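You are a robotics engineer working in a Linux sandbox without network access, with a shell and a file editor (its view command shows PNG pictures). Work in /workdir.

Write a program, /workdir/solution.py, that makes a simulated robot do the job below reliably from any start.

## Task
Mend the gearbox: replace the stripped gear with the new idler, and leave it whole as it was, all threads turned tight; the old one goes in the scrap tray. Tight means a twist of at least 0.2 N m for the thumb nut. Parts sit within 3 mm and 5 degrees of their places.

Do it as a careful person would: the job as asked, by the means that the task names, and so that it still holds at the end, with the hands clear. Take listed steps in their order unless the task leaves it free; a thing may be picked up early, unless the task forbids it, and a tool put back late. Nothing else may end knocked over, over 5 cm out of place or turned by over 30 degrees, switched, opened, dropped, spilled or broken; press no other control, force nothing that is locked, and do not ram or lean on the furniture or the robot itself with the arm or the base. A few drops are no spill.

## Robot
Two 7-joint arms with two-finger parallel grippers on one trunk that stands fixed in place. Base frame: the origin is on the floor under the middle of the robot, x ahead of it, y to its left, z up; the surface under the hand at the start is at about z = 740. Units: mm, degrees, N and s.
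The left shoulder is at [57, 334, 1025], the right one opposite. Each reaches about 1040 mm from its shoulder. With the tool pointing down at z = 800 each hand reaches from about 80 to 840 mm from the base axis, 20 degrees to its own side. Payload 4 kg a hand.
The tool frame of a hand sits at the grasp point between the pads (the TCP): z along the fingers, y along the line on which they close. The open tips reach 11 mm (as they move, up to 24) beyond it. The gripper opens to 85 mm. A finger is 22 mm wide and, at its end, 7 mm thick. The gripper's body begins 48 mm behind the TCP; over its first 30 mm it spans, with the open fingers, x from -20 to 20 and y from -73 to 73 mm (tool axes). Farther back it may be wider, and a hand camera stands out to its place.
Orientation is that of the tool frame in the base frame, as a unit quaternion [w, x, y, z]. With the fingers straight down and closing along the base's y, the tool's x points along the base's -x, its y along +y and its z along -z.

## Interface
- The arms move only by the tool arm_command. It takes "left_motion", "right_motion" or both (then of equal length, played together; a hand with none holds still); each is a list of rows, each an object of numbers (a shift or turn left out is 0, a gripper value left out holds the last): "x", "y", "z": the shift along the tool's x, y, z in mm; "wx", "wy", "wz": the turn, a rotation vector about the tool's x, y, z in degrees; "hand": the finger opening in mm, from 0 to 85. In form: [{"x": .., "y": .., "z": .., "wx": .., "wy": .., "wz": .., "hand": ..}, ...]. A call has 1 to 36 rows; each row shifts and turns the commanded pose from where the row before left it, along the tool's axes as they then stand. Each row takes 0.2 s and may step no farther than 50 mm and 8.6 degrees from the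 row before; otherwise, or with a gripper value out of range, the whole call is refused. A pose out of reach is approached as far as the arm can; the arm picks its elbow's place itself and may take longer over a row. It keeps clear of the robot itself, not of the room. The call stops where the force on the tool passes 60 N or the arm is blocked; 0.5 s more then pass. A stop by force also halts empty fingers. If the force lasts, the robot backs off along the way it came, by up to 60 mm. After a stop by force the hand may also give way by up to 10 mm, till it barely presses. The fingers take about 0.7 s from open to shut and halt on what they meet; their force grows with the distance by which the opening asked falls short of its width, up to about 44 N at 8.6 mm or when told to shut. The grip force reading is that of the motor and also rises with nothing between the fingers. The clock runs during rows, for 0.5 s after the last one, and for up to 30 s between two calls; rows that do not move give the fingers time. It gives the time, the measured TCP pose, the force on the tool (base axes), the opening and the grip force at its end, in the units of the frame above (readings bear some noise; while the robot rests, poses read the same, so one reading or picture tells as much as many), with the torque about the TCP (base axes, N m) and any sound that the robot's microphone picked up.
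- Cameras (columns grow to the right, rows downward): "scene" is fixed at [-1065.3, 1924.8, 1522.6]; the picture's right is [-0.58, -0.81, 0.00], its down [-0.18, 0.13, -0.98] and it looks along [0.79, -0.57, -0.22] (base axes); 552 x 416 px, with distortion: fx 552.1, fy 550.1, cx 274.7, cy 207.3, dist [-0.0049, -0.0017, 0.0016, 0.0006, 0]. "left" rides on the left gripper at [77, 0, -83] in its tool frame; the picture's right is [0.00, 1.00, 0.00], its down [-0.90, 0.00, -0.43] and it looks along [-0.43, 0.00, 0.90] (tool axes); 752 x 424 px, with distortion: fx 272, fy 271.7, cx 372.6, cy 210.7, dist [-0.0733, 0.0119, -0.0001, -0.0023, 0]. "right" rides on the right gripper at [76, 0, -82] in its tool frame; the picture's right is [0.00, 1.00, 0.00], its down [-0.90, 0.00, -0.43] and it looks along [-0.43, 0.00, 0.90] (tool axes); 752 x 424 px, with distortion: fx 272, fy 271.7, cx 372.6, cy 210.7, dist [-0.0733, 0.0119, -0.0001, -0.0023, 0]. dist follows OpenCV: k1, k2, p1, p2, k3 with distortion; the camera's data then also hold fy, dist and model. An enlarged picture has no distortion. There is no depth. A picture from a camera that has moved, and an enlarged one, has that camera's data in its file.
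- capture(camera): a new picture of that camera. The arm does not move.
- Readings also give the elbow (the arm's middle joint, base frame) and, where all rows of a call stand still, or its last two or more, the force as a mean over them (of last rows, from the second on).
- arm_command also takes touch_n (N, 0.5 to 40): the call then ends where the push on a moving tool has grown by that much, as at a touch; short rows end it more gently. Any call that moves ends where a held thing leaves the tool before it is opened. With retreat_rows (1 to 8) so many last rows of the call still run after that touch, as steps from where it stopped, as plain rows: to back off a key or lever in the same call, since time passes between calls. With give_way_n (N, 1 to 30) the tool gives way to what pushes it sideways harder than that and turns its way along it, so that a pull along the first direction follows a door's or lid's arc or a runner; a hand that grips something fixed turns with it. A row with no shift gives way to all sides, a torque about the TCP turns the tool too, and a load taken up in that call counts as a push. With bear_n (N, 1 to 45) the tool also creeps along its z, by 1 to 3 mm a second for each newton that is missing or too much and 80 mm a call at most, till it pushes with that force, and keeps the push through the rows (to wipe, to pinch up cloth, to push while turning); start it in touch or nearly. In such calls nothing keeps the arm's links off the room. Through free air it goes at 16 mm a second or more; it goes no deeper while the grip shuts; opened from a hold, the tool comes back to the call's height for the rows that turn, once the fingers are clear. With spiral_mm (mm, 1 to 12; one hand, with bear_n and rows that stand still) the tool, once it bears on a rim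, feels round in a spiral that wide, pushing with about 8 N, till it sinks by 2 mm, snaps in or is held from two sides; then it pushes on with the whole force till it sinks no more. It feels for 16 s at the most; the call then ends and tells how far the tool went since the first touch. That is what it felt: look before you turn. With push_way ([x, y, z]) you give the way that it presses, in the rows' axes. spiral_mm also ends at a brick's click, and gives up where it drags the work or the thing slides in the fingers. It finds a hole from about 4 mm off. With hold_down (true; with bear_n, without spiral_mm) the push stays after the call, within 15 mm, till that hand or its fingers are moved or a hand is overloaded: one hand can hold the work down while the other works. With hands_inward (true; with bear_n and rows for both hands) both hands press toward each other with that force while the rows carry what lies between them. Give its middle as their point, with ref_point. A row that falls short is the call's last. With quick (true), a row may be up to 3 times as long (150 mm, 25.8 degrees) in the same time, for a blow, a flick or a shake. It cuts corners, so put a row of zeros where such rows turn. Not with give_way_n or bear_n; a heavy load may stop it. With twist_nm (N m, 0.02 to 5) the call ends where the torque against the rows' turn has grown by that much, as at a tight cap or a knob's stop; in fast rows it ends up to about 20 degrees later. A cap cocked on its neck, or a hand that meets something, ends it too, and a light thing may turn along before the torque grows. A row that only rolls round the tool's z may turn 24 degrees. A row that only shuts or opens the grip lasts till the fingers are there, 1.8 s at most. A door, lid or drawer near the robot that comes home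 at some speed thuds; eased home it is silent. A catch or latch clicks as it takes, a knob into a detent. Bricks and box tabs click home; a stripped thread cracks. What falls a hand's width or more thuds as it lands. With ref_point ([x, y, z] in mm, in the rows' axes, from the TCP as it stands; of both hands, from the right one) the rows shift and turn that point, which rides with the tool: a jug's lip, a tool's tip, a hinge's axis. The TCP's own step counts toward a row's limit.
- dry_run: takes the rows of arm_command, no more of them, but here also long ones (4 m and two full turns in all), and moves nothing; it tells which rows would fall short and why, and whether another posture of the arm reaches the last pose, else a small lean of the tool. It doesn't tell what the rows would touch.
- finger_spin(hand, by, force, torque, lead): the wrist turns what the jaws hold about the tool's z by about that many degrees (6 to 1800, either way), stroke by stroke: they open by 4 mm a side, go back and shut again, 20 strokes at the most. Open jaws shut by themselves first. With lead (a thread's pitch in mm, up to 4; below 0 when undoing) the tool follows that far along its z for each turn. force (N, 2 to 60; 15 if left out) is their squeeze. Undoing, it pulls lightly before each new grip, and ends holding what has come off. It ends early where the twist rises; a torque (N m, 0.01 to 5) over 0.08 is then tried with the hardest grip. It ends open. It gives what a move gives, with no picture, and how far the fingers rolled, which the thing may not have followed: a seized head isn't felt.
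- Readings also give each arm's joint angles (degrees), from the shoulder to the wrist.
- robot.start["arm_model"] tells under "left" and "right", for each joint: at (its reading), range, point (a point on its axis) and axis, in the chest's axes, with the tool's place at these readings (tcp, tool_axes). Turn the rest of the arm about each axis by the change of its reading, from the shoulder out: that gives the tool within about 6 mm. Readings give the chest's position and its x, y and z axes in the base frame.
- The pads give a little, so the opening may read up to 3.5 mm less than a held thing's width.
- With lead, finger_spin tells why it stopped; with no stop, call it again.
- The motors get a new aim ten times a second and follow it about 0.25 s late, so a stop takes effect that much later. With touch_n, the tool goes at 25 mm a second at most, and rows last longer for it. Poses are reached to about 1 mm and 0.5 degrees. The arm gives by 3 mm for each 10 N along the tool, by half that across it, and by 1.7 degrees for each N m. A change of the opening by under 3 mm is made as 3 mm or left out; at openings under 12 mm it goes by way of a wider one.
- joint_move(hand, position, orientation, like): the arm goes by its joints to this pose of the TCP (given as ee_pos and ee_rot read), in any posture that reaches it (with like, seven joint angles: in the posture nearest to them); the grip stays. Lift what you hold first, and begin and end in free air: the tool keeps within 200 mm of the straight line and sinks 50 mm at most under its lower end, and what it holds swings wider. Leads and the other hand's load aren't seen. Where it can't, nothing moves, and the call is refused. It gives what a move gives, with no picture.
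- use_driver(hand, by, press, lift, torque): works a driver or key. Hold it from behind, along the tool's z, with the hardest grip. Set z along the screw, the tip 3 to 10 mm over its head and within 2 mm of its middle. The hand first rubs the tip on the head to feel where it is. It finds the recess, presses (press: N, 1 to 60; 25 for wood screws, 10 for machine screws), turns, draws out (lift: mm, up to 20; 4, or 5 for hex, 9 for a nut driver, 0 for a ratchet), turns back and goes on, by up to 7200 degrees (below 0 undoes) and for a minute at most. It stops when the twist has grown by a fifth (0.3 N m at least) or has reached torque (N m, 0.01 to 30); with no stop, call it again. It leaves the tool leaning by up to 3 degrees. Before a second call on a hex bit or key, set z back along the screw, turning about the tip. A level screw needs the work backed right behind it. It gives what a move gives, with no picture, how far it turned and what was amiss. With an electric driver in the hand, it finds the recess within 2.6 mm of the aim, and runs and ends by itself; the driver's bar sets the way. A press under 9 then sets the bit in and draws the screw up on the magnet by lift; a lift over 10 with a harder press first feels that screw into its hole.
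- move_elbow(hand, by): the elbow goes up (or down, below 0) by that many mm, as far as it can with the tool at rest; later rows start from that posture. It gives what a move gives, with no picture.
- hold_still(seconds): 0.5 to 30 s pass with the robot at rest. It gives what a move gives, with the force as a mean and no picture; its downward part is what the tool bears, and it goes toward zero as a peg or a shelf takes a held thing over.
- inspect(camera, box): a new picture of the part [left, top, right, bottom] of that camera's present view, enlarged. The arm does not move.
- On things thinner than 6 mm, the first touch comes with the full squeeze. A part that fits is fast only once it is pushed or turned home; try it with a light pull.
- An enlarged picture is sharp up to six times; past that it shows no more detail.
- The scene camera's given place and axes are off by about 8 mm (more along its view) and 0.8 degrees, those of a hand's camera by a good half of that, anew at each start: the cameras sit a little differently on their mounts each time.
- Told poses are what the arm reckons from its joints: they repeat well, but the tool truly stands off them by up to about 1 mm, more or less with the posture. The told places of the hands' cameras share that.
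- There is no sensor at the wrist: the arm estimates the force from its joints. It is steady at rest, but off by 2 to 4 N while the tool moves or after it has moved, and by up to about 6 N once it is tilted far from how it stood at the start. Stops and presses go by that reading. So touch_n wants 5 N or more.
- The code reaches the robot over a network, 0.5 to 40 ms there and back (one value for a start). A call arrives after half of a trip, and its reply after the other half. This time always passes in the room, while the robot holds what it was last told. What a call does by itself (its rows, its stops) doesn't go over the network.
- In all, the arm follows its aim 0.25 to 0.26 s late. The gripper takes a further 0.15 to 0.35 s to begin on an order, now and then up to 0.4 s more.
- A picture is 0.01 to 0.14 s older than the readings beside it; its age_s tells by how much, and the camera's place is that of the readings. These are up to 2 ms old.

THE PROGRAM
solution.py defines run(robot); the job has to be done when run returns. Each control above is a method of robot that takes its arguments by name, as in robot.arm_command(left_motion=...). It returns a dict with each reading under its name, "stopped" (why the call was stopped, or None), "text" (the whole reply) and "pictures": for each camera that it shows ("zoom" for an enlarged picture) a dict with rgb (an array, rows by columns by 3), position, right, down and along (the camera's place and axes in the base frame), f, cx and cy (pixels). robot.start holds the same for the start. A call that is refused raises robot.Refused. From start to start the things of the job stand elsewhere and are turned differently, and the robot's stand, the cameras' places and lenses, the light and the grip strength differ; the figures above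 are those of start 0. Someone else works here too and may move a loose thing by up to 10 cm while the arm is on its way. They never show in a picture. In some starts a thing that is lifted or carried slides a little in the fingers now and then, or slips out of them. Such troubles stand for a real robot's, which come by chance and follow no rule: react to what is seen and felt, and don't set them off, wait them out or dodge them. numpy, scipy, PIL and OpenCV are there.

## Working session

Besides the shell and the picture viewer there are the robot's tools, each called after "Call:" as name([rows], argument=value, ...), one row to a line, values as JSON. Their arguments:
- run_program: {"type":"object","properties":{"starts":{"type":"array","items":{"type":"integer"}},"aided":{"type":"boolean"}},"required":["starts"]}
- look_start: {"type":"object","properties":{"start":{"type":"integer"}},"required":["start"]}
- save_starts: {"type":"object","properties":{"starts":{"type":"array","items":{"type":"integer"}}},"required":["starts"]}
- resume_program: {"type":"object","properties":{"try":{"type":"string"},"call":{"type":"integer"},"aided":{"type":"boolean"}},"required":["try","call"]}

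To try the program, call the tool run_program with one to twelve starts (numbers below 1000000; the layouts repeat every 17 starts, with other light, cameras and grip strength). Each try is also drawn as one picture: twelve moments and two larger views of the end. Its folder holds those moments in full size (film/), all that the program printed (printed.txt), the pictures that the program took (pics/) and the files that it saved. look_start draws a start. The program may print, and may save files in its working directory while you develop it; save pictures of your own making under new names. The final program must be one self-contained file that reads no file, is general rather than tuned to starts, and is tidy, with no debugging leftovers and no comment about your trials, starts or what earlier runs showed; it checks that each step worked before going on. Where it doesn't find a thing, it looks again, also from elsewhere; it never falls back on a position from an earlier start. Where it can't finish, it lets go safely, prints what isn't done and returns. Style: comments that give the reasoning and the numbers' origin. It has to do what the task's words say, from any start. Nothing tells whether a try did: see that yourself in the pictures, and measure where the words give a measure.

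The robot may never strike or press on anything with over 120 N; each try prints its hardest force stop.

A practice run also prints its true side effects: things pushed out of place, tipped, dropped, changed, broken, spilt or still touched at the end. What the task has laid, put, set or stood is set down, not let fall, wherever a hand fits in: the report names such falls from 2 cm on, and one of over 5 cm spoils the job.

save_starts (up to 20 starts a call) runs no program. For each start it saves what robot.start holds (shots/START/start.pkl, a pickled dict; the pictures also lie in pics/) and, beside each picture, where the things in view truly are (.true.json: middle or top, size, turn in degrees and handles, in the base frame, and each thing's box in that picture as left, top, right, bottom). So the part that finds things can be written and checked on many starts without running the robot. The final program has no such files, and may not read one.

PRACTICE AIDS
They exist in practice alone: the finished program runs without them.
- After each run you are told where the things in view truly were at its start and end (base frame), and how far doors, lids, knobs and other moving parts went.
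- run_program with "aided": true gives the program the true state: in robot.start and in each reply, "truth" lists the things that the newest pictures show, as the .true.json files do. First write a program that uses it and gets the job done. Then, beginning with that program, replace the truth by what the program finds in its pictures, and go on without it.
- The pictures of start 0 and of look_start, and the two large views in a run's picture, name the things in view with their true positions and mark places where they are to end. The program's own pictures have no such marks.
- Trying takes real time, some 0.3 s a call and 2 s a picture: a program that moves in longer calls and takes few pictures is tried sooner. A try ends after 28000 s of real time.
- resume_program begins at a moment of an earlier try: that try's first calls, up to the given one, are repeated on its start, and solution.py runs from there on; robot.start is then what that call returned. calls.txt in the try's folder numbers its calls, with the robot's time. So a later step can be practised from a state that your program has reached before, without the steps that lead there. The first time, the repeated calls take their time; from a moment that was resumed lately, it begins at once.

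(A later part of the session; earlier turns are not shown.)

```bash
cd /workdir && ls && wc -l src/* && cat src/00_head.py src/10_vision.py
```

```text
dev
pics
runs
shots
solution.py
src
start0
   86 src/00_head.py
  251 src/10_vision.py
  129 src/20_box.py
  181 src/30_hand.py
  112 src/40_map.py
  361 src/50_work.py
  451 src/60_job.py
 1571 total
"""Mend the gearbox: nuts off, cover off, stripped gear to the scrap tray, new idler in,
cover on, nuts on and tight.

Everything is found with the hand cameras. Each hand first calibrates its camera on the
gearbox, since the mounts are off by several mm. Every part has a round, flat top face with
a bore, and the two circles of that face give its place, on the bench and in the fingers.
Units are mm, degrees, N and N m, in the robot's base frame.
"""
from collections import namedtuple

import cv2
import numpy as np
from scipy import ndimage
from scipy.optimize import least_squares
from scipy.spatial.transform import Rotation

# ---------------------------------------------------------------------------- the parts
# Sizes were measured in rectified close-ups. Heights count from the bench top, and places
# on the gearbox from its middle, along its length toward the brass pinion.
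BENCH_Z = 740.0                 # "about", by the task; the calibration refines it
STUD_AT = (84.0, -84.0)
SHAFT_AT = 13.4                 # the idler's shaft, under the cover's knob
BUSH_BACK = 50.4                # from there back to the output shaft and the cover's bush
GEAR_SEAT, COVER_SEAT, NUT_SEAT = 27.0, 50.0, 55.0
SHAFT_TOP, STUD_TOP = 57.0, 68.5
BUSH_HEIGHT = 8.0               # over the cover's underside
GEAR_FACE = 10.0                # thickness of the toothed disc
TEETH = 24
THREAD_PITCH = 1.0              # M6
THREAD_LENGTH = 6.0             # a nut rises this far before it is free
BOX_HALF = (121.0, 40.0)        # the gearbox's base plate
COVER_HALF = (98.0, 25.0)
TRAY_HALF, TRAY_HEIGHT, TRAY_FLOOR = (55.0, 45.0), 25.0, 4.0

# rings: radii of the flat top's rim and of its bore's chamfer; width: where it is gripped;
# depth: how far below the top the fingertips reach, 2 to 4 mm short of what lies beneath.
Kind = namedtuple("Kind", "name rings height radius width depth")
NUT = Kind("thumb nut", (12.1, 4.1), 19.0, 13.0, 26.0, 14.0)
COVER = Kind("cover", (10.2, 4.15), 18.0, 25.0, 22.0, 10.5)
OLD_GEAR = Kind("stripped gear", (9.15, 4.0), 22.5, 26.0, 20.0, 10.0)
IDLER = Kind("idler", (9.15, 4.0), 22.5, 26.0, 20.0, 10.0)
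BUSH_RINGS = (6.2, 4.15)
PILLAR_RINGS = (6.6,)
PIN_RINGS = (2.0,)              # the flat end of a stud or shaft

UP = np.array([0.0, 0.0, 1.0])


class Failed(Exception):
    """A step could not be done, even after trying again."""


class Mishap(Exception):
    """Something went wrong that another try may put right."""


def heading(angle):
    return np.array([np.cos(np.radians(angle)), np.sin(np.radians(angle)), 0.0])


def bearing(vector):
    return float(np.degrees(np.arctan2(vector[1], vector[0])))


def wrap(angle, period=360.0):
    return (angle + period / 2) % period - period / 2


def gap(a, b):
    """Horizontal distance."""
    return float(np.hypot(a[0] - b[0], a[1] - b[1]))


def at_height(point, z):
    return np.array([point[0], point[1], z], float)


def turn(rotation_vector):
    return Rotation.from_rotvec(np.asarray(rotation_vector, float), degrees=True).as_matrix()


def slant(normal):
    """Angle between a unit vector and the vertical."""
    return float(np.degrees(np.arccos(np.clip(normal[2], -1, 1))))


# ---------------------------------------------------------------------------- pictures
class Eye:
    """What has been learnt about one hand camera."""

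    def __init__(self):
        self.error = np.zeros(6)    # its true pose in the told one: shift, rotation vector
        self.bench_tint = None      # the bench's colour as this camera sees it


class View:
    """One picture with its camera; it always uses the eye's newest calibration."""

    def __init__(self, picture, eye):
        self.eye = eye
        self.rgb = np.ascontiguousarray(picture["rgb"])
        self.told_place = np.asarray(picture["position"], float)
        self.told_axes = np.array([picture[k] for k in ("right", "down", "along")], float).T
        self.focal = np.array([picture["f"], picture.get("fy", picture["f"])], float)
        self.centre = np.array([picture["cx"], picture["cy"]], float)
        self.dist = np.asarray(picture.get("dist", np.zeros(5)), float)
        self.size = np.array(self.rgb.shape[1::-1])
        self._colours = None

    def camera(self, error=None):
        error = self.eye.error if error is None else error
        return self.told_place + self.told_axes @ error[:3], self.told_axes @ turn(error[3:])

    def project(self, points, error=None):
        place, axes = self.camera(error)
        local = (np.asarray(points, float) - place) @ axes
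        depth = np.maximum(local[..., 2], 1e-3)
        x, y = local[..., 0] / depth, local[..., 1] / depth
        r2 = np.minimum(x * x + y * y, 5.0)     # beyond the picture's corners the model folds back
        k1, k2, p1, p2, k3 = self.dist
        gain = 1 + r2 * (k1 + r2 * (k2 + r2 * k3))
        xc, yc = np.clip(x, -3, 3), np.clip(y, -3, 3)
        u = x * gain + 2 * p1 * xc * yc + p2 * (r2 + 2 * xc * xc)
        v = y * gain + p1 * (r2 + 2 * yc * yc) + 2 * p2 * xc * yc
        return np.clip(np.stack([u, v], -1) * self.focal + self.centre, -1e4, 1e4)

    def rays(self, pixels):
        flat = ((np.reshape(pixels, (-1, 2)) - self.centre) / self.focal)[:, None, :]
        ideal = cv2.undistortPoints(flat, np.eye(3), self.dist)[:, 0]
        rays = np.c_[ideal, np.ones(len(ideal))] @ self.camera()[1].T
        return rays.reshape(np.shape(pixels)[:-1] + (3,))

    def on_plane(self, pixels, z):
        place, rays = self.camera()[0], self.rays(pixels)
        return place + rays * ((z - place[2]) / np.minimum(rays[..., 2], -1e-3))[..., None]

    def sees(self, points, border=0.0):
        pixels = self.project(points)
        return np.all((pixels >= border) & (pixels <= self.size - 1 - border), -1)

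    def sample(self, image, points, outside=cv2.BORDER_CONSTANT):
        """The image's values at a two-dimensional array of world points."""
        pixels = self.project(points).astype(np.float32)
        return cv2.remap(image, pixels[..., 0], pixels[..., 1], cv2.INTER_LINEAR, borderMode=outside)

    def share(self, colour, points):
        """The share of the points at which that colour is seen."""
        return float(self.sample(self.colours()[colour].astype(np.float32), points[None]).mean())

    def pixel_size(self, point):
        place, axes = self.camera()
        return float(max((point - place) @ axes[:, 2], 1.0) / self.focal[0])

    def colours(self):
        """Masks of the colours that matter. The cameras' casts differ a lot, so hues are log
        ratios (red/green, blue/green) taken relative to the green bench top."""
        if self._colours is None:
            logs = np.log(cv2.GaussianBlur(self.rgb.astype(np.float32), (0, 0), 0.9) + 8)
            tint, level = logs[..., ::2] - logs[..., 1:2], logs[..., 1]
            if self.eye.bench_tint is None:
                self.eye.bench_tint = find_bench_tint(tint[level > np.log(70)])
            red, blue = np.moveaxis(tint - self.eye.bench_tint, -1, 0)
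            bench = (np.abs(red) < 0.095) & (np.abs(blue) < 0.13) & (level > np.log(55))
            light = level - (np.median(level[bench]) if bench.any() else np.log(160))
            bench &= light > -0.36      # polished steel mirrors the bench, but darker
            warmth, scarlet = red - blue, (red > 0.85) & (blue > -0.25) & (light > -2.4)
            self._colours = {
                "bench": bench,
                "white": (red > 0.1) & (red < 0.36) & (blue > -0.05) & (blue < 0.35) & (light > -0.45),
                "beige": (warmth > 0.3) & (warmth < 0.95) & (light > -0.8) & ~scarlet,
                "brass": (warmth > 0.5) & (blue < -0.2) & (light > -1.5) & ~scarlet,
                "blue": (warmth < -0.16) & (light > -1.6),
                "red": scarlet,
            }
        return self._colours

    def blobs(self, colour, z, least_width, most_width):
        """Patches of a colour, as outlines on the plane at height z, whose narrow side is in range."""
        mask = cv2.morphologyEx(self.colours()[colour].astype(np.uint8), cv2.MORPH_CLOSE, np.ones((3, 3)))
        found = []
        for contour in cv2.findContours(mask, cv2.RETR_EXTERNAL, cv2.CHAIN_APPROX_NONE)[0]:
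            if len(contour) < 16:
                continue
            outline = self.on_plane(contour[:, 0].astype(float), z)[:, :2].astype(np.float32)
            middle, sides, _ = cv2.minAreaRect(outline)
            if least_width <= min(sides) <= most_width:
                found.append(Blob(at_height(middle, z), min(sides), max(sides), outline))
        return found


Blob = namedtuple("Blob", "middle width length outline")


def find_bench_tint(tints):
    """The greenest of the large colour clusters; the floor and the leaflets are redder."""
    counts, red, blue = np.histogram2d(*tints.T, bins=100, range=[[-1, 1], [-1.3, 0.7]])
    mass = ndimage.uniform_filter(counts, 5) * 25 / len(tints)
    smooth = ndimage.gaussian_filter(counts, 1.2)
    peaks = np.argwhere((smooth == ndimage.maximum_filter(smooth, 7)) & (mass > 0.04))
    if not len(peaks):
        peaks = np.argwhere(smooth == smooth.max())
    centres = np.c_[red[peaks[:, 0]], blue[peaks[:, 1]]] + 0.01
    best = centres[np.argmin(2 * centres[:, 0] + np.maximum(centres[:, 1], 0) * 4)]
    return np.median(tints[np.all(np.abs(tints - best) < 0.07, 1)], 0)


# ---------------------------------------------------------------------------- round faces
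Face = namedtuple("Face", "centre normal quality")


def plane_axes(normal):
    first = np.cross([0.0, 1.0, 0.0], normal)
    first /= np.linalg.norm(first)
    return first, np.cross(normal, first)


def edge_field(image):
    """Edge directions as doubled angles, so that dark-to-light and light-to-dark agree, with
    a weight that saturates: polished metal makes any contrast from faint to glaring."""
    gx = cv2.Sobel(image, cv2.CV_32F, 0, 1, scale=0.125)
    gy = cv2.Sobel(image, cv2.CV_32F, 1, 0, scale=0.125)
    xx, yy, xy = (gx * gx).sum(-1), (gy * gy).sum(-1), (gx * gy).sum(-1)
    scale = xx + yy + max(20.0, 6 * float(np.median(xx + yy)))
    return (xx - yy) / scale, 2 * xy / scale


def search_face(view, rings, guess, reach, normal=UP):
    """Where, within reach of the guess and in its plane, the edges best form these circles."""
    step = float(np.clip(view.pixel_size(guess), 0.2, 0.45))
    inner = int(np.ceil((max(rings) + 1.5) / step))
    half = inner + int(np.ceil(reach / step))
    ex, ey = plane_axes(normal)
    a, b = np.mgrid[-half:half + 1, -half:half + 1] * step
    image = view.sample(view.rgb, guess + a[..., None] * ex + b[..., None] * ey, cv2.BORDER_REPLICATE)
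    field = edge_field(cv2.GaussianBlur(image.astype(np.float32), (0, 0), 0.8))
    a, b = np.mgrid[-inner:inner + 1, -inner:inner + 1] * step
    radius, angle = np.hypot(a, b), 2 * np.arctan2(b, a)
    bands = [np.exp(-0.5 * ((radius - r) / step) ** 2) for r in rings]
    weight = sum(band / band.sum() for band in bands) / len(rings)
    score = sum(cv2.matchTemplate(part, (weight * wave(angle)).astype(np.float32), cv2.TM_CCORR)
                for part, wave in zip(field, (np.cos, np.sin)))
    i, j = np.unravel_index(np.argmax(score), score.shape)
    middle = half - inner
    return guess + (i - middle) * step * ex + (j - middle) * step * ey, float(score[i, j])


def ring_edges(view, image, rings, centre, normal, span):
    """Rays through the strongest edge within span of each circle, every 5 degrees."""
    ex, ey = plane_axes(normal)
    angles = np.radians(np.arange(0, 360, 5.0))
    spokes = np.tile(np.outer(np.cos(angles), ex) + np.outer(np.sin(angles), ey), (len(rings), 1))
    radii = np.repeat(rings, len(angles))
    offsets = np.linspace(-span, span, 25)
    points = centre + spokes[:, None] * (radii[:, None] + offsets)[..., None]
    profile = view.sample(image, points, cv2.BORDER_REPLICATE)
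    slope = np.linalg.norm(np.gradient(profile, offsets, axis=1), axis=2)
    slope = ndimage.gaussian_filter1d(slope, 1.5, axis=1, mode="nearest")
    peak = np.zeros(slope.shape, bool)
    peak[:, 1:-1] = (slope[:, 1:-1] >= slope[:, :-2]) & (slope[:, 1:-1] > slope[:, 2:])
    ranked = slope * peak * np.exp(-0.5 * (offsets / (0.6 * span)) ** 2)
    rows, best = np.arange(len(radii)), np.clip(ranked.argmax(1), 1, len(offsets) - 2)
    before, here, after = (slope[rows, best + k] for k in (-1, 0, 1))
    shift = np.clip(0.5 * (before - after) / np.minimum(before - 2 * here + after, -1e-6), -1, 1)
    edges = centre + spokes * (radii + offsets[best] + shift * (offsets[1] - offsets[0]))[:, None]
    # Below some 4 grey levels a pixel it is grain, not an edge.
    good = peak[rows, best] & (here * view.pixel_size(centre) > 4) & view.sees(edges, 1)
    return edges[good] - view.camera()[0], radii[good], len(radii)


def fit_face(view, rings, centre, normal=UP, free=2):
    """Refine a face's pose. free: 2 keeps it in its plane, 3 also takes its distance from its
    size, 5 also its tilt from its shape. The quality is the share of the circles that fits."""
    image = cv2.GaussianBlur(view.rgb.astype(np.float32), (0, 0), 0.7)
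    place, grain = view.camera()[0], max(0.06, 0.35 * view.pixel_size(centre))
    quality = 0.0
    for span in (0.8, 0.55, 0.45):
        rays, radii, total = ring_edges(view, image, rings, centre, normal, max(span, 5 * grain))
        if len(radii) < 0.2 * total:
            return Face(centre, normal, 0.0)
        ex, ey = plane_axes(normal)

        def posed(values):
            v = np.r_[values, np.zeros(5 - free)]
            return centre + v[0] * ex + v[1] * ey + v[2] * normal, turn(v[3] * ex + v[4] * ey) @ normal

        def misfit(values):
            c, n = posed(values)
            hits = place + rays * ((c - place) @ n / (rays @ n))[:, None]
            return np.linalg.norm(hits - c, axis=1) - radii

        result = least_squares(misfit, np.zeros(free), loss="cauchy", f_scale=grain, max_nfev=30)
        centre, normal = posed(result.x)
        quality = float(np.sum(np.abs(result.fun) < 2 * grain) / total)
    return Face(centre, normal, quality)


def find_face(view, rings, guess, reach, free=2, heights=(0.0,), normal=UP):
    """The best face near the guess; heights are tried along the line of sight."""
    sight = guess - view.camera()[0]
    starts = [search_face(view, rings, guess + sight * h / (sight @ normal), reach, normal) for h in heights]
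    starts.sort(key=lambda start: -start[1])
    faces = [fit_face(view, rings, centre, normal, free) for centre, _ in starts[:2]]
    return max(faces, key=lambda face: face.quality)


def tooth_phase(view, hub_top, normal=UP):
    """Bearing of a tooth's middle (modulo the tooth pitch) and how clearly the teeth show.
    The teeth's top faces are lighter than their flanks and than what lies between them."""
    ex, ey = plane_axes(normal)
    angles = np.radians(np.arange(0, 360, 0.5))
    spokes = np.outer(np.cos(angles), ex) + np.outer(np.sin(angles), ey)
    disc = hub_top - normal * (IDLER.height - GEAR_FACE)
    points = disc + spokes * np.linspace(22.6, 24.6, 5)[:, None, None]
    profile = view.sample(view.rgb[..., 0].astype(np.float32), points).mean(0)
    per_tooth = profile.reshape(TEETH, -1)
    per_tooth = per_tooth - per_tooth.mean(1, keepdims=True)
    waves = (per_tooth * np.exp(1j * TEETH * angles).reshape(TEETH, -1)).mean(1)
    # Each tooth votes with at most the weight of a clear one, so fingers and gaps don't sway it.
    vote = np.mean(waves / (np.abs(waves) + 6.0))
    return float(np.degrees(np.angle(vote)) / TEETH), float(np.abs(vote))


def cover_bearing(view, knob, normal, expected):
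    """The bearing of the cover's length, from its brass bush to its knob, or None."""
    ex, ey = plane_axes(normal)
    level = knob - (COVER.height - BUSH_HEIGHT) * normal
    for by in (0, 20, -20, 40, -40, 60, -60, 80, -80, 100, -100, 120, -120, 140, -140, 160, -160, 180):
        angle = np.radians(expected + by)
        guess = level - BUSH_BACK * (ex * np.cos(angle) + ey * np.sin(angle))
        if view.sees(guess, 5):
            bush = find_face(view, BUSH_RINGS, guess, 10.0, 2, normal=normal)
            dbg('   bush', by, 'q %.2f' % bush.quality, 'dist %.2f' % np.linalg.norm(level - bush.centre))  #DBG
            if bush.quality > 0.4 and abs(np.linalg.norm(level - bush.centre) - BUSH_BACK) < 1.5:
                return bearing([(level - bush.centre) @ ex, (level - bush.centre) @ ey])
    return None
```

```bash
cd /workdir && cat src/20_box.py src/30_hand.py
```

```text
# ---------------------------------------------------------------------------- the gearbox
class Box(namedtuple("Box", "middle yaw")):
    """The gearbox's pose: its middle on the bench top, and the bearing of its length."""

    def point(self, along, height=0.0, across=0.0):
        return self.middle + along * heading(self.yaw) + across * heading(self.yaw + 90) + height * UP


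# How the closed gearbox looks from above: colour, radius, height, places (along, across), weight.
GEARBOX_LOOK = (
    ("brass", 10, NUT_SEAT + 12, [(along, 0) for along in STUD_AT], 1.0),
    ("blue", 24, GEAR_SEAT + GEAR_FACE, [(SHAFT_AT - BUSH_BACK, 0)], 1.5),
    ("blue", 8, 5, [(along, across) for along in (-111, 111) for across in (-12, 12)], 0.25),
    ("blue", 20, GEAR_SEAT + GEAR_FACE, [(25, 0)], -1.0),
    ("brass", 10, NUT_SEAT + 12, [(along, across) for along in STUD_AT for across in (-40, 40)], -0.5),
    ("bench", 14, GEAR_SEAT, [(-60, 0), (0, 0), (60, 0)], -0.5),
    ("bench", 10, 0, [(along, across) for along in (-90, 0, 90) for across in (-80, 80)], 0.25),
)


def match_gearbox(views):
    """The pose within the arms' reach that best explains the views, and its score."""
    cell = 3.0
    x, y = np.mgrid[200:1000:cell, -700:700:cell]
    layers = []
    for colour, radius, height, places, weight in GEARBOX_LOOK:
        points = np.stack([x, y, np.full_like(x, BENCH_Z + height)], -1)
        seen = [view.sample(view.colours()[colour].astype(np.float32), points) for view in views]
        size = (int(round(1.8 * radius / cell)) | 1,) * 2
        shares = [cv2.blur(part, size) for part in seen]
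        # A finger may hide a mark in one view, so the best view speaks for a mark.
        layers.append((np.max(shares, 0) if weight > 0 else np.mean(shares, 0), places, weight))
    best = (-np.inf, None)
    for yaw in range(-180, 180, 4):
        score = np.zeros(x.shape, np.float32)
        for layer, places, weight in layers:
            for along, across in places:
                dx, dy, _ = (along * heading(yaw) + across * heading(yaw + 90)) / cell
                score += weight * cv2.warpAffine(layer, np.float32([[1, 0, -dy], [0, 1, -dx]]), x.shape[::-1])
        i, j = np.unravel_index(np.argmax(score), score.shape)
        if score[i, j] > best[0]:
            best = (float(score[i, j]), Box(np.array([x[i, j], y[i, j], BENCH_Z]), float(yaw)))
    return best[1], best[0]


def gearbox_marks(box):
    """The round faces on the closed gearbox: their circles and their places."""
    return ([(NUT.rings, box.point(along, NUT_SEAT + NUT.height)) for along in STUD_AT]
            + [(COVER.rings, box.point(SHAFT_AT, COVER_SEAT + COVER.height))])


def adjust(eye, box, sightings):
    """Fit the camera's error and the gearbox's pose to sightings (view, mark, pixel, distance).
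    Gives the gearbox and each sighting's miss in mm."""
    views = list({id(s[0]): s[0] for s in sightings}.values())

    def misses(values):
        error, marks = values[:6], gearbox_marks(Box(values[6:9], values[9]))
        result = []
        for view, mark, pixel, distance in sightings:
            point = marks[mark][1] + values[10:].reshape(-1, 3)[views.index(view)]
            across = (view.project(point, error) - pixel) * distance / view.focal[0]
            # A circle's size tells its distance some ten times less well than its place.
            result.append([*across, 0.1 * (np.linalg.norm(point - view.camera(error)[0]) - distance)])
        return np.array(result)

    def residuals(values):
        # Spreads by the task: the mount some 5 mm and 0.5 degrees, each told pose up to 1 mm.
        soft = np.arcsinh(misses(values).ravel() / 0.15)
        return np.r_[soft, values[:3] / 5, values[3:6] / 0.5, (values[8] - BENCH_Z) / 2, values[10:] / 0.4]

    values = least_squares(residuals, np.r_[eye.error, box.middle, box.yaw, np.zeros(3 * len(views))]).x
    eye.error = values[:6]
    return Box(values[6:9], float(values[9])), np.linalg.norm(misses(values), axis=1)


def sight_marks(view, box, reach):
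    """The gearbox's round faces that show well in this view."""
    sightings = []
    for mark, (rings, place) in enumerate(gearbox_marks(box)):
        if view.sees(place, 15):
            face = find_face(view, rings, place, reach, 3, (0.0, -7.0, 7.0) if reach > 8 else (0.0,))
            if face.quality > 0.6 and abs(face.centre[2] - place[2]) < 2 + reach:
                distance = np.linalg.norm(face.centre - view.camera()[0])
                sightings.append((view, mark, view.project(face.centre), distance))
    return sightings


def round_patches(views, colour, radius, z, area):
    """Places in the area (an array of points) where a view shows a lone round patch of the
    colour, most distinct first."""
    cell = float(area[1, 0, 0] - area[0, 0, 0])
    points = np.dstack([area[..., :2], np.full(area.shape[:2], z)])
    span = int((radius + 18) / cell) + 1
    distance = np.hypot(*np.mgrid[-span:span + 1, -span:span + 1]) * cell
    inner, outer = distance <= radius - 1, (distance > radius + 8) & (distance < radius + 18)
    kernel = (inner / inner.sum() - outer / outer.sum()).astype(np.float32)
    score = np.max([cv2.filter2D(view.sample(view.colours()[colour].astype(np.float32), points), -1, kernel)
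                    for view in views], 0)
    smooth = cv2.GaussianBlur(score, (0, 0), 1.0)
    peaks = (smooth == ndimage.maximum_filter(smooth, 2 * span + 1)) & (score > 0.4)
    order = np.argsort(-score[peaks])
    return list(zip(points[peaks][order], score[peaks][order]))


def match_tray(views, area, allowed):
    """The red tray's footprint and the share of it that is seen red. Bare bench within the
    outline counts against a place, and red outside; what is hidden counts neither way."""
    cell = float(area[1, 0, 0] - area[0, 0, 0])
    points = np.dstack([area[..., :2], np.full(area.shape[:2], BENCH_Z + TRAY_HEIGHT / 2)])
    red, bench = (np.mean([view.sample(view.colours()[colour].astype(np.float32), points) for view in views], 0)
                  for colour in ("red", "bench"))
    seen = np.maximum(red + bench, 0.5 / len(views))
    red, bench = red / seen, bench / seen
    span = int((np.hypot(*TRAY_HALF) + 20) / cell)
    dx, dy = np.mgrid[-span:span + 1, -span:span + 1] * cell
    best = (-np.inf, None, 0.0)
    for yaw in range(0, 180, 6):
        c, s, _ = heading(yaw)
        beyond = np.maximum(np.abs(dx * c + dy * s) - TRAY_HALF[0], np.abs(dy * c - dx * s) - TRAY_HALF[1])
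        inner, outer = (beyond <= 0).astype(np.float32), ((beyond > 0) & (beyond < 20)).astype(np.float32)
        share = cv2.filter2D(red, -1, inner / inner.sum())
        score = share + cv2.filter2D(bench - red, -1, outer / inner.sum() / 2) - cv2.filter2D(bench, -1, inner / inner.sum())
        i, j = np.unravel_index(np.argmax(np.where(allowed, score, -9)), score.shape)
        if score[i, j] > best[0]:
            best = (score[i, j], Footprint(at_height(points[i, j], BENCH_Z), yaw, TRAY_HALF, TRAY_HEIGHT), share[i, j])
    return best[1], float(best[2])


# ---------------------------------------------------------------------------- the hands
SHOULDER = np.array([57.0, 334.0, 1025.0])      # the left one, as the task gives it
WRIST_BACK = 309.0              # from the TCP to the wrist's centre, by the arm model
STRETCH_EASY, STRETCH_MOST = 695.0, 727.0       # shoulder to wrist; the straight arm spans 734
ROLL_RANGE = 300.0              # of the last joint's 360, with room for the elbow's swing
TIP = 24.0                      # the fingertips stand this far beyond the TCP when gripping
DOWN = np.diag([-1.0, 1.0, -1.0])
ROW_TURN, ROW_ROLL = 8.4, 24.0  # the limits of a row, the first with a margin for rounding
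TOUCH = 7.0                     # clear of the 2 to 4 N by which the moving arm's estimate is off
NUDGE = 16.0                    # lets a chamfer push the arm aside by 1.5 mm, at 7 N a mm

# Corners of the fingers, gripper, camera and wrist in the tool frame, for keeping clear.
HAND_OUTLINE = np.array(
    [(sx * x, sy * y, z) for x, y, z in ((11, 28, TIP), (11, 50, -15), (20, 73, -48), (20, 35, -48))
     for sx in (-1, 1) for sy in (-1, 1)]
    + [(x, y, z) for x, z in ((60, -70), (100, -75), (100, -115), (72, -150)) for y in (-21, 21)]
    + [(50 * np.cos(a), 50 * np.sin(a), z) for a in np.arange(0, 6.28, 0.79) for z in (-130, -220)], float)


class Pose(namedtuple("Pose", "place yaw tilt")):
    """A tool pose: fingers down, then tilted (a rotation vector), then turned about the vertical.
    At yaw 0 the camera is on the robot's side of the fingers. Yaw is not wrapped, because it
    stands for the last joint's angle."""

    @property
    def axes(self):
        return turn(self.yaw * UP) @ turn(self.tilt) @ DOWN

    def raised(self, by):
        return self._replace(place=self.place + by * UP)

    def toward(self, other, share):
        return Pose(*(a + share * (b - a) for a, b in zip(self, other)))

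    def to_world(self, points):
        return self.place + points @ self.axes.T


def lean_tilt(lean):
    """A lean about the line on which the fingers close; above 0 it dips the camera."""
    return np.array([0.0, -lean, 0.0])


def tilt_onto(start, end):
    """The least rotation (as a vector) that takes one unit vector onto another."""
    axis = np.cross(start, end)
    size = np.linalg.norm(axis)
    return axis * np.degrees(np.arctan2(size, start @ end)) / max(size, 1e-9)


class Grip(namedtuple("Grip", "face tilt twist")):
    """How a part sits in the hand: the middle of its top face in the tool frame, the tool's
    tilt at which it is upright, and its bearing less the tool's yaw."""

    def pose(self, face, yaw):
        """The tool pose that has the part upright with its top face at that place."""
        pose = Pose(np.zeros(3), yaw, self.tilt)
        return pose._replace(place=face - pose.to_world(self.face))


def planned_grip(kind, lean):
    """A round part stands upright between pads that lean about their closing line. Its axis
    crosses them 5 mm from their ends, nearer to the low corner the more they lean."""
    pad = np.array([0.15 * lean, 0.0, TIP - 5.0])
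    angle = np.radians(abs(lean))
    low_corner = 5.0 * np.cos(angle) + (11.0 - abs(pad[0])) * np.sin(angle)
    up = Pose(pad, 0.0, lean_tilt(lean)).axes.T @ UP
    return Grip(pad + (kind.depth - low_corner) * up, lean_tilt(lean), 0.0)


class Hand:
    """One arm with its gripper and camera. Every move is reckoned from the measured pose."""

    def __init__(self, robot, readings, name):
        self.robot, self.readings, self.name = robot, readings, name
        self.side = 1.0 if name == "left" else -1.0
        self.shoulder = SHOULDER * [1, self.side, 1]
        self.eye = Eye()
        self.first_view = View(robot.start["pictures"][name], self.eye)
        self.first_pose = self.pose
        self.box = None             # the gearbox as this arm measures it
        self.part = None            # what it holds, and how
        self.grip = None

    @property
    def pose(self):
        place = np.array(self.readings[self.name + "_ee_pos"], float)
        w, x, y, z = self.readings[self.name + "_ee_rot"]
        axes = Rotation.from_quat([x, y, z, w]).as_matrix()
        swing = tilt_onto(UP, -axes[:, 2])
        middle = self.yaw_at(place, ROLL_RANGE / 2)
        yaw = middle + wrap(bearing(-(turn(-swing) @ axes)[:, 0]) - middle)
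        return Pose(place, yaw, turn(-yaw * UP) @ swing)

    @property
    def opening(self):
        return float(self.readings[self.name + "_grip_width"])

    @property
    def bench(self):
        """The bench top's height as this arm measures it."""
        return self.box.middle[2]

    def yaw_at(self, place, roll):
        """The yaw at which the last joint has used this much of its range."""
        return bearing(place - self.shoulder) + self.side * roll

    def yaws(self, place, period=15.0, offset=0.0):
        """All yaws of the form offset + k * period that the wrist can take at that place."""
        low, high = sorted(self.yaw_at(place, roll) for roll in (0.0, ROLL_RANGE))
        return np.arange(low + (offset - low) % period, high, period)

    def stretch(self, pose):
        return float(np.linalg.norm(pose.to_world(np.array([0.0, 0.0, -WRIST_BACK])) - self.shoulder))

    def send(self, rows, **options):
        """Play rows, 36 to a call; gives the reason if they were cut short."""
        for first in range(0, len(rows), 36):
            reply = self.robot.arm_command(**{self.name + "_motion": rows[first:first + 36]}, **options)
            self.readings.update(reply)
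            if self.part is not None and self.opening < self.part.kind.width / 2:
                self.lose_part()
            if reply["stopped"]:
                return reply["stopped"]
        return None

    def lose_part(self):
        part, self.part = self.part, None
        part.face = at_height(self.pose.to_world(self.grip.face), self.bench + part.kind.height)
        raise Mishap(f"the {part.kind.name} slipped out of the fingers")

    def rows_through(self, legs):
        """Rows that go straight from pose to pose; a leg is a pose and the mm for each row."""
        rows, last = [], self.pose
        for goal, step in legs:
            swept = abs(goal.yaw - last.yaw) + np.linalg.norm(goal.tilt - last.tilt)
            count = int(np.ceil(max(np.linalg.norm(goal.place - last.place) / step, swept / ROW_TURN, 1)))
            stops = [last.toward(goal, k / count) for k in range(count + 1)]
            for a, b in zip(stops, stops[1:]):
                spin = Rotation.from_matrix(a.axes.T @ b.axes).as_rotvec(degrees=True)
                values = np.r_[a.axes.T @ (b.place - a.place), spin]
                rows.append(dict(zip(("x", "y", "z", "wx", "wy", "wz"), map(float, values))))
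            last = goal
        return rows

    def move(self, poses, step, opening=None):
        """Through the poses by step mm a row; a still row at the end lets the arm catch up."""
        rows = self.rows_through([(pose, step) for pose in poses]) + [{}]
        if opening is not None:
            rows[0]["hand"] = opening
        return self.send(rows)

    def feel(self, pose, force=TOUCH):
        """Down toward the pose till the first touch, the last 14 mm at 10 mm a second.
        Tells whether there was a touch."""
        legs = [(pose.raised(14), 4.0)] if self.pose.place[2] > pose.place[2] + 18 else []
        return self.send(self.rows_through(legs + [(pose, 2.0)]), touch_n=force) is not None

    def set_opening(self, width):
        return self.send([{"hand": float(width)}])

    def look(self):
        return View(self.robot.capture(camera=self.name)["pictures"][self.name], self.eye)

    def zoom(self, point, radius):
        """An enlarged picture that shows at least this radius around the point."""
        as_at_first = self.first_pose.to_world((point - self.pose.place) @ self.pose.axes)
        size = self.first_view.size
        half = np.clip(radius / self.first_view.pixel_size(as_at_first), size[1] / 12, size[1] / 2 - 1)
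        half = half * size / size[1]
        middle = np.clip(self.first_view.project(as_at_first), half, size - half)
        box = [int(value) for value in np.r_[middle - half, middle + half]]
        return View(self.robot.inspect(camera=self.name, box=box)["pictures"]["zoom"], self.eye)


def roll_rows(angle, lead=0.0):
    """Rows that turn the tool counterclockwise, seen from above, and rise by lead for each turn."""
    count = int(np.ceil(abs(angle) / ROW_ROLL))
    return [{"wz": -angle / count, "z": -lead * angle / count / 360}] * count
```

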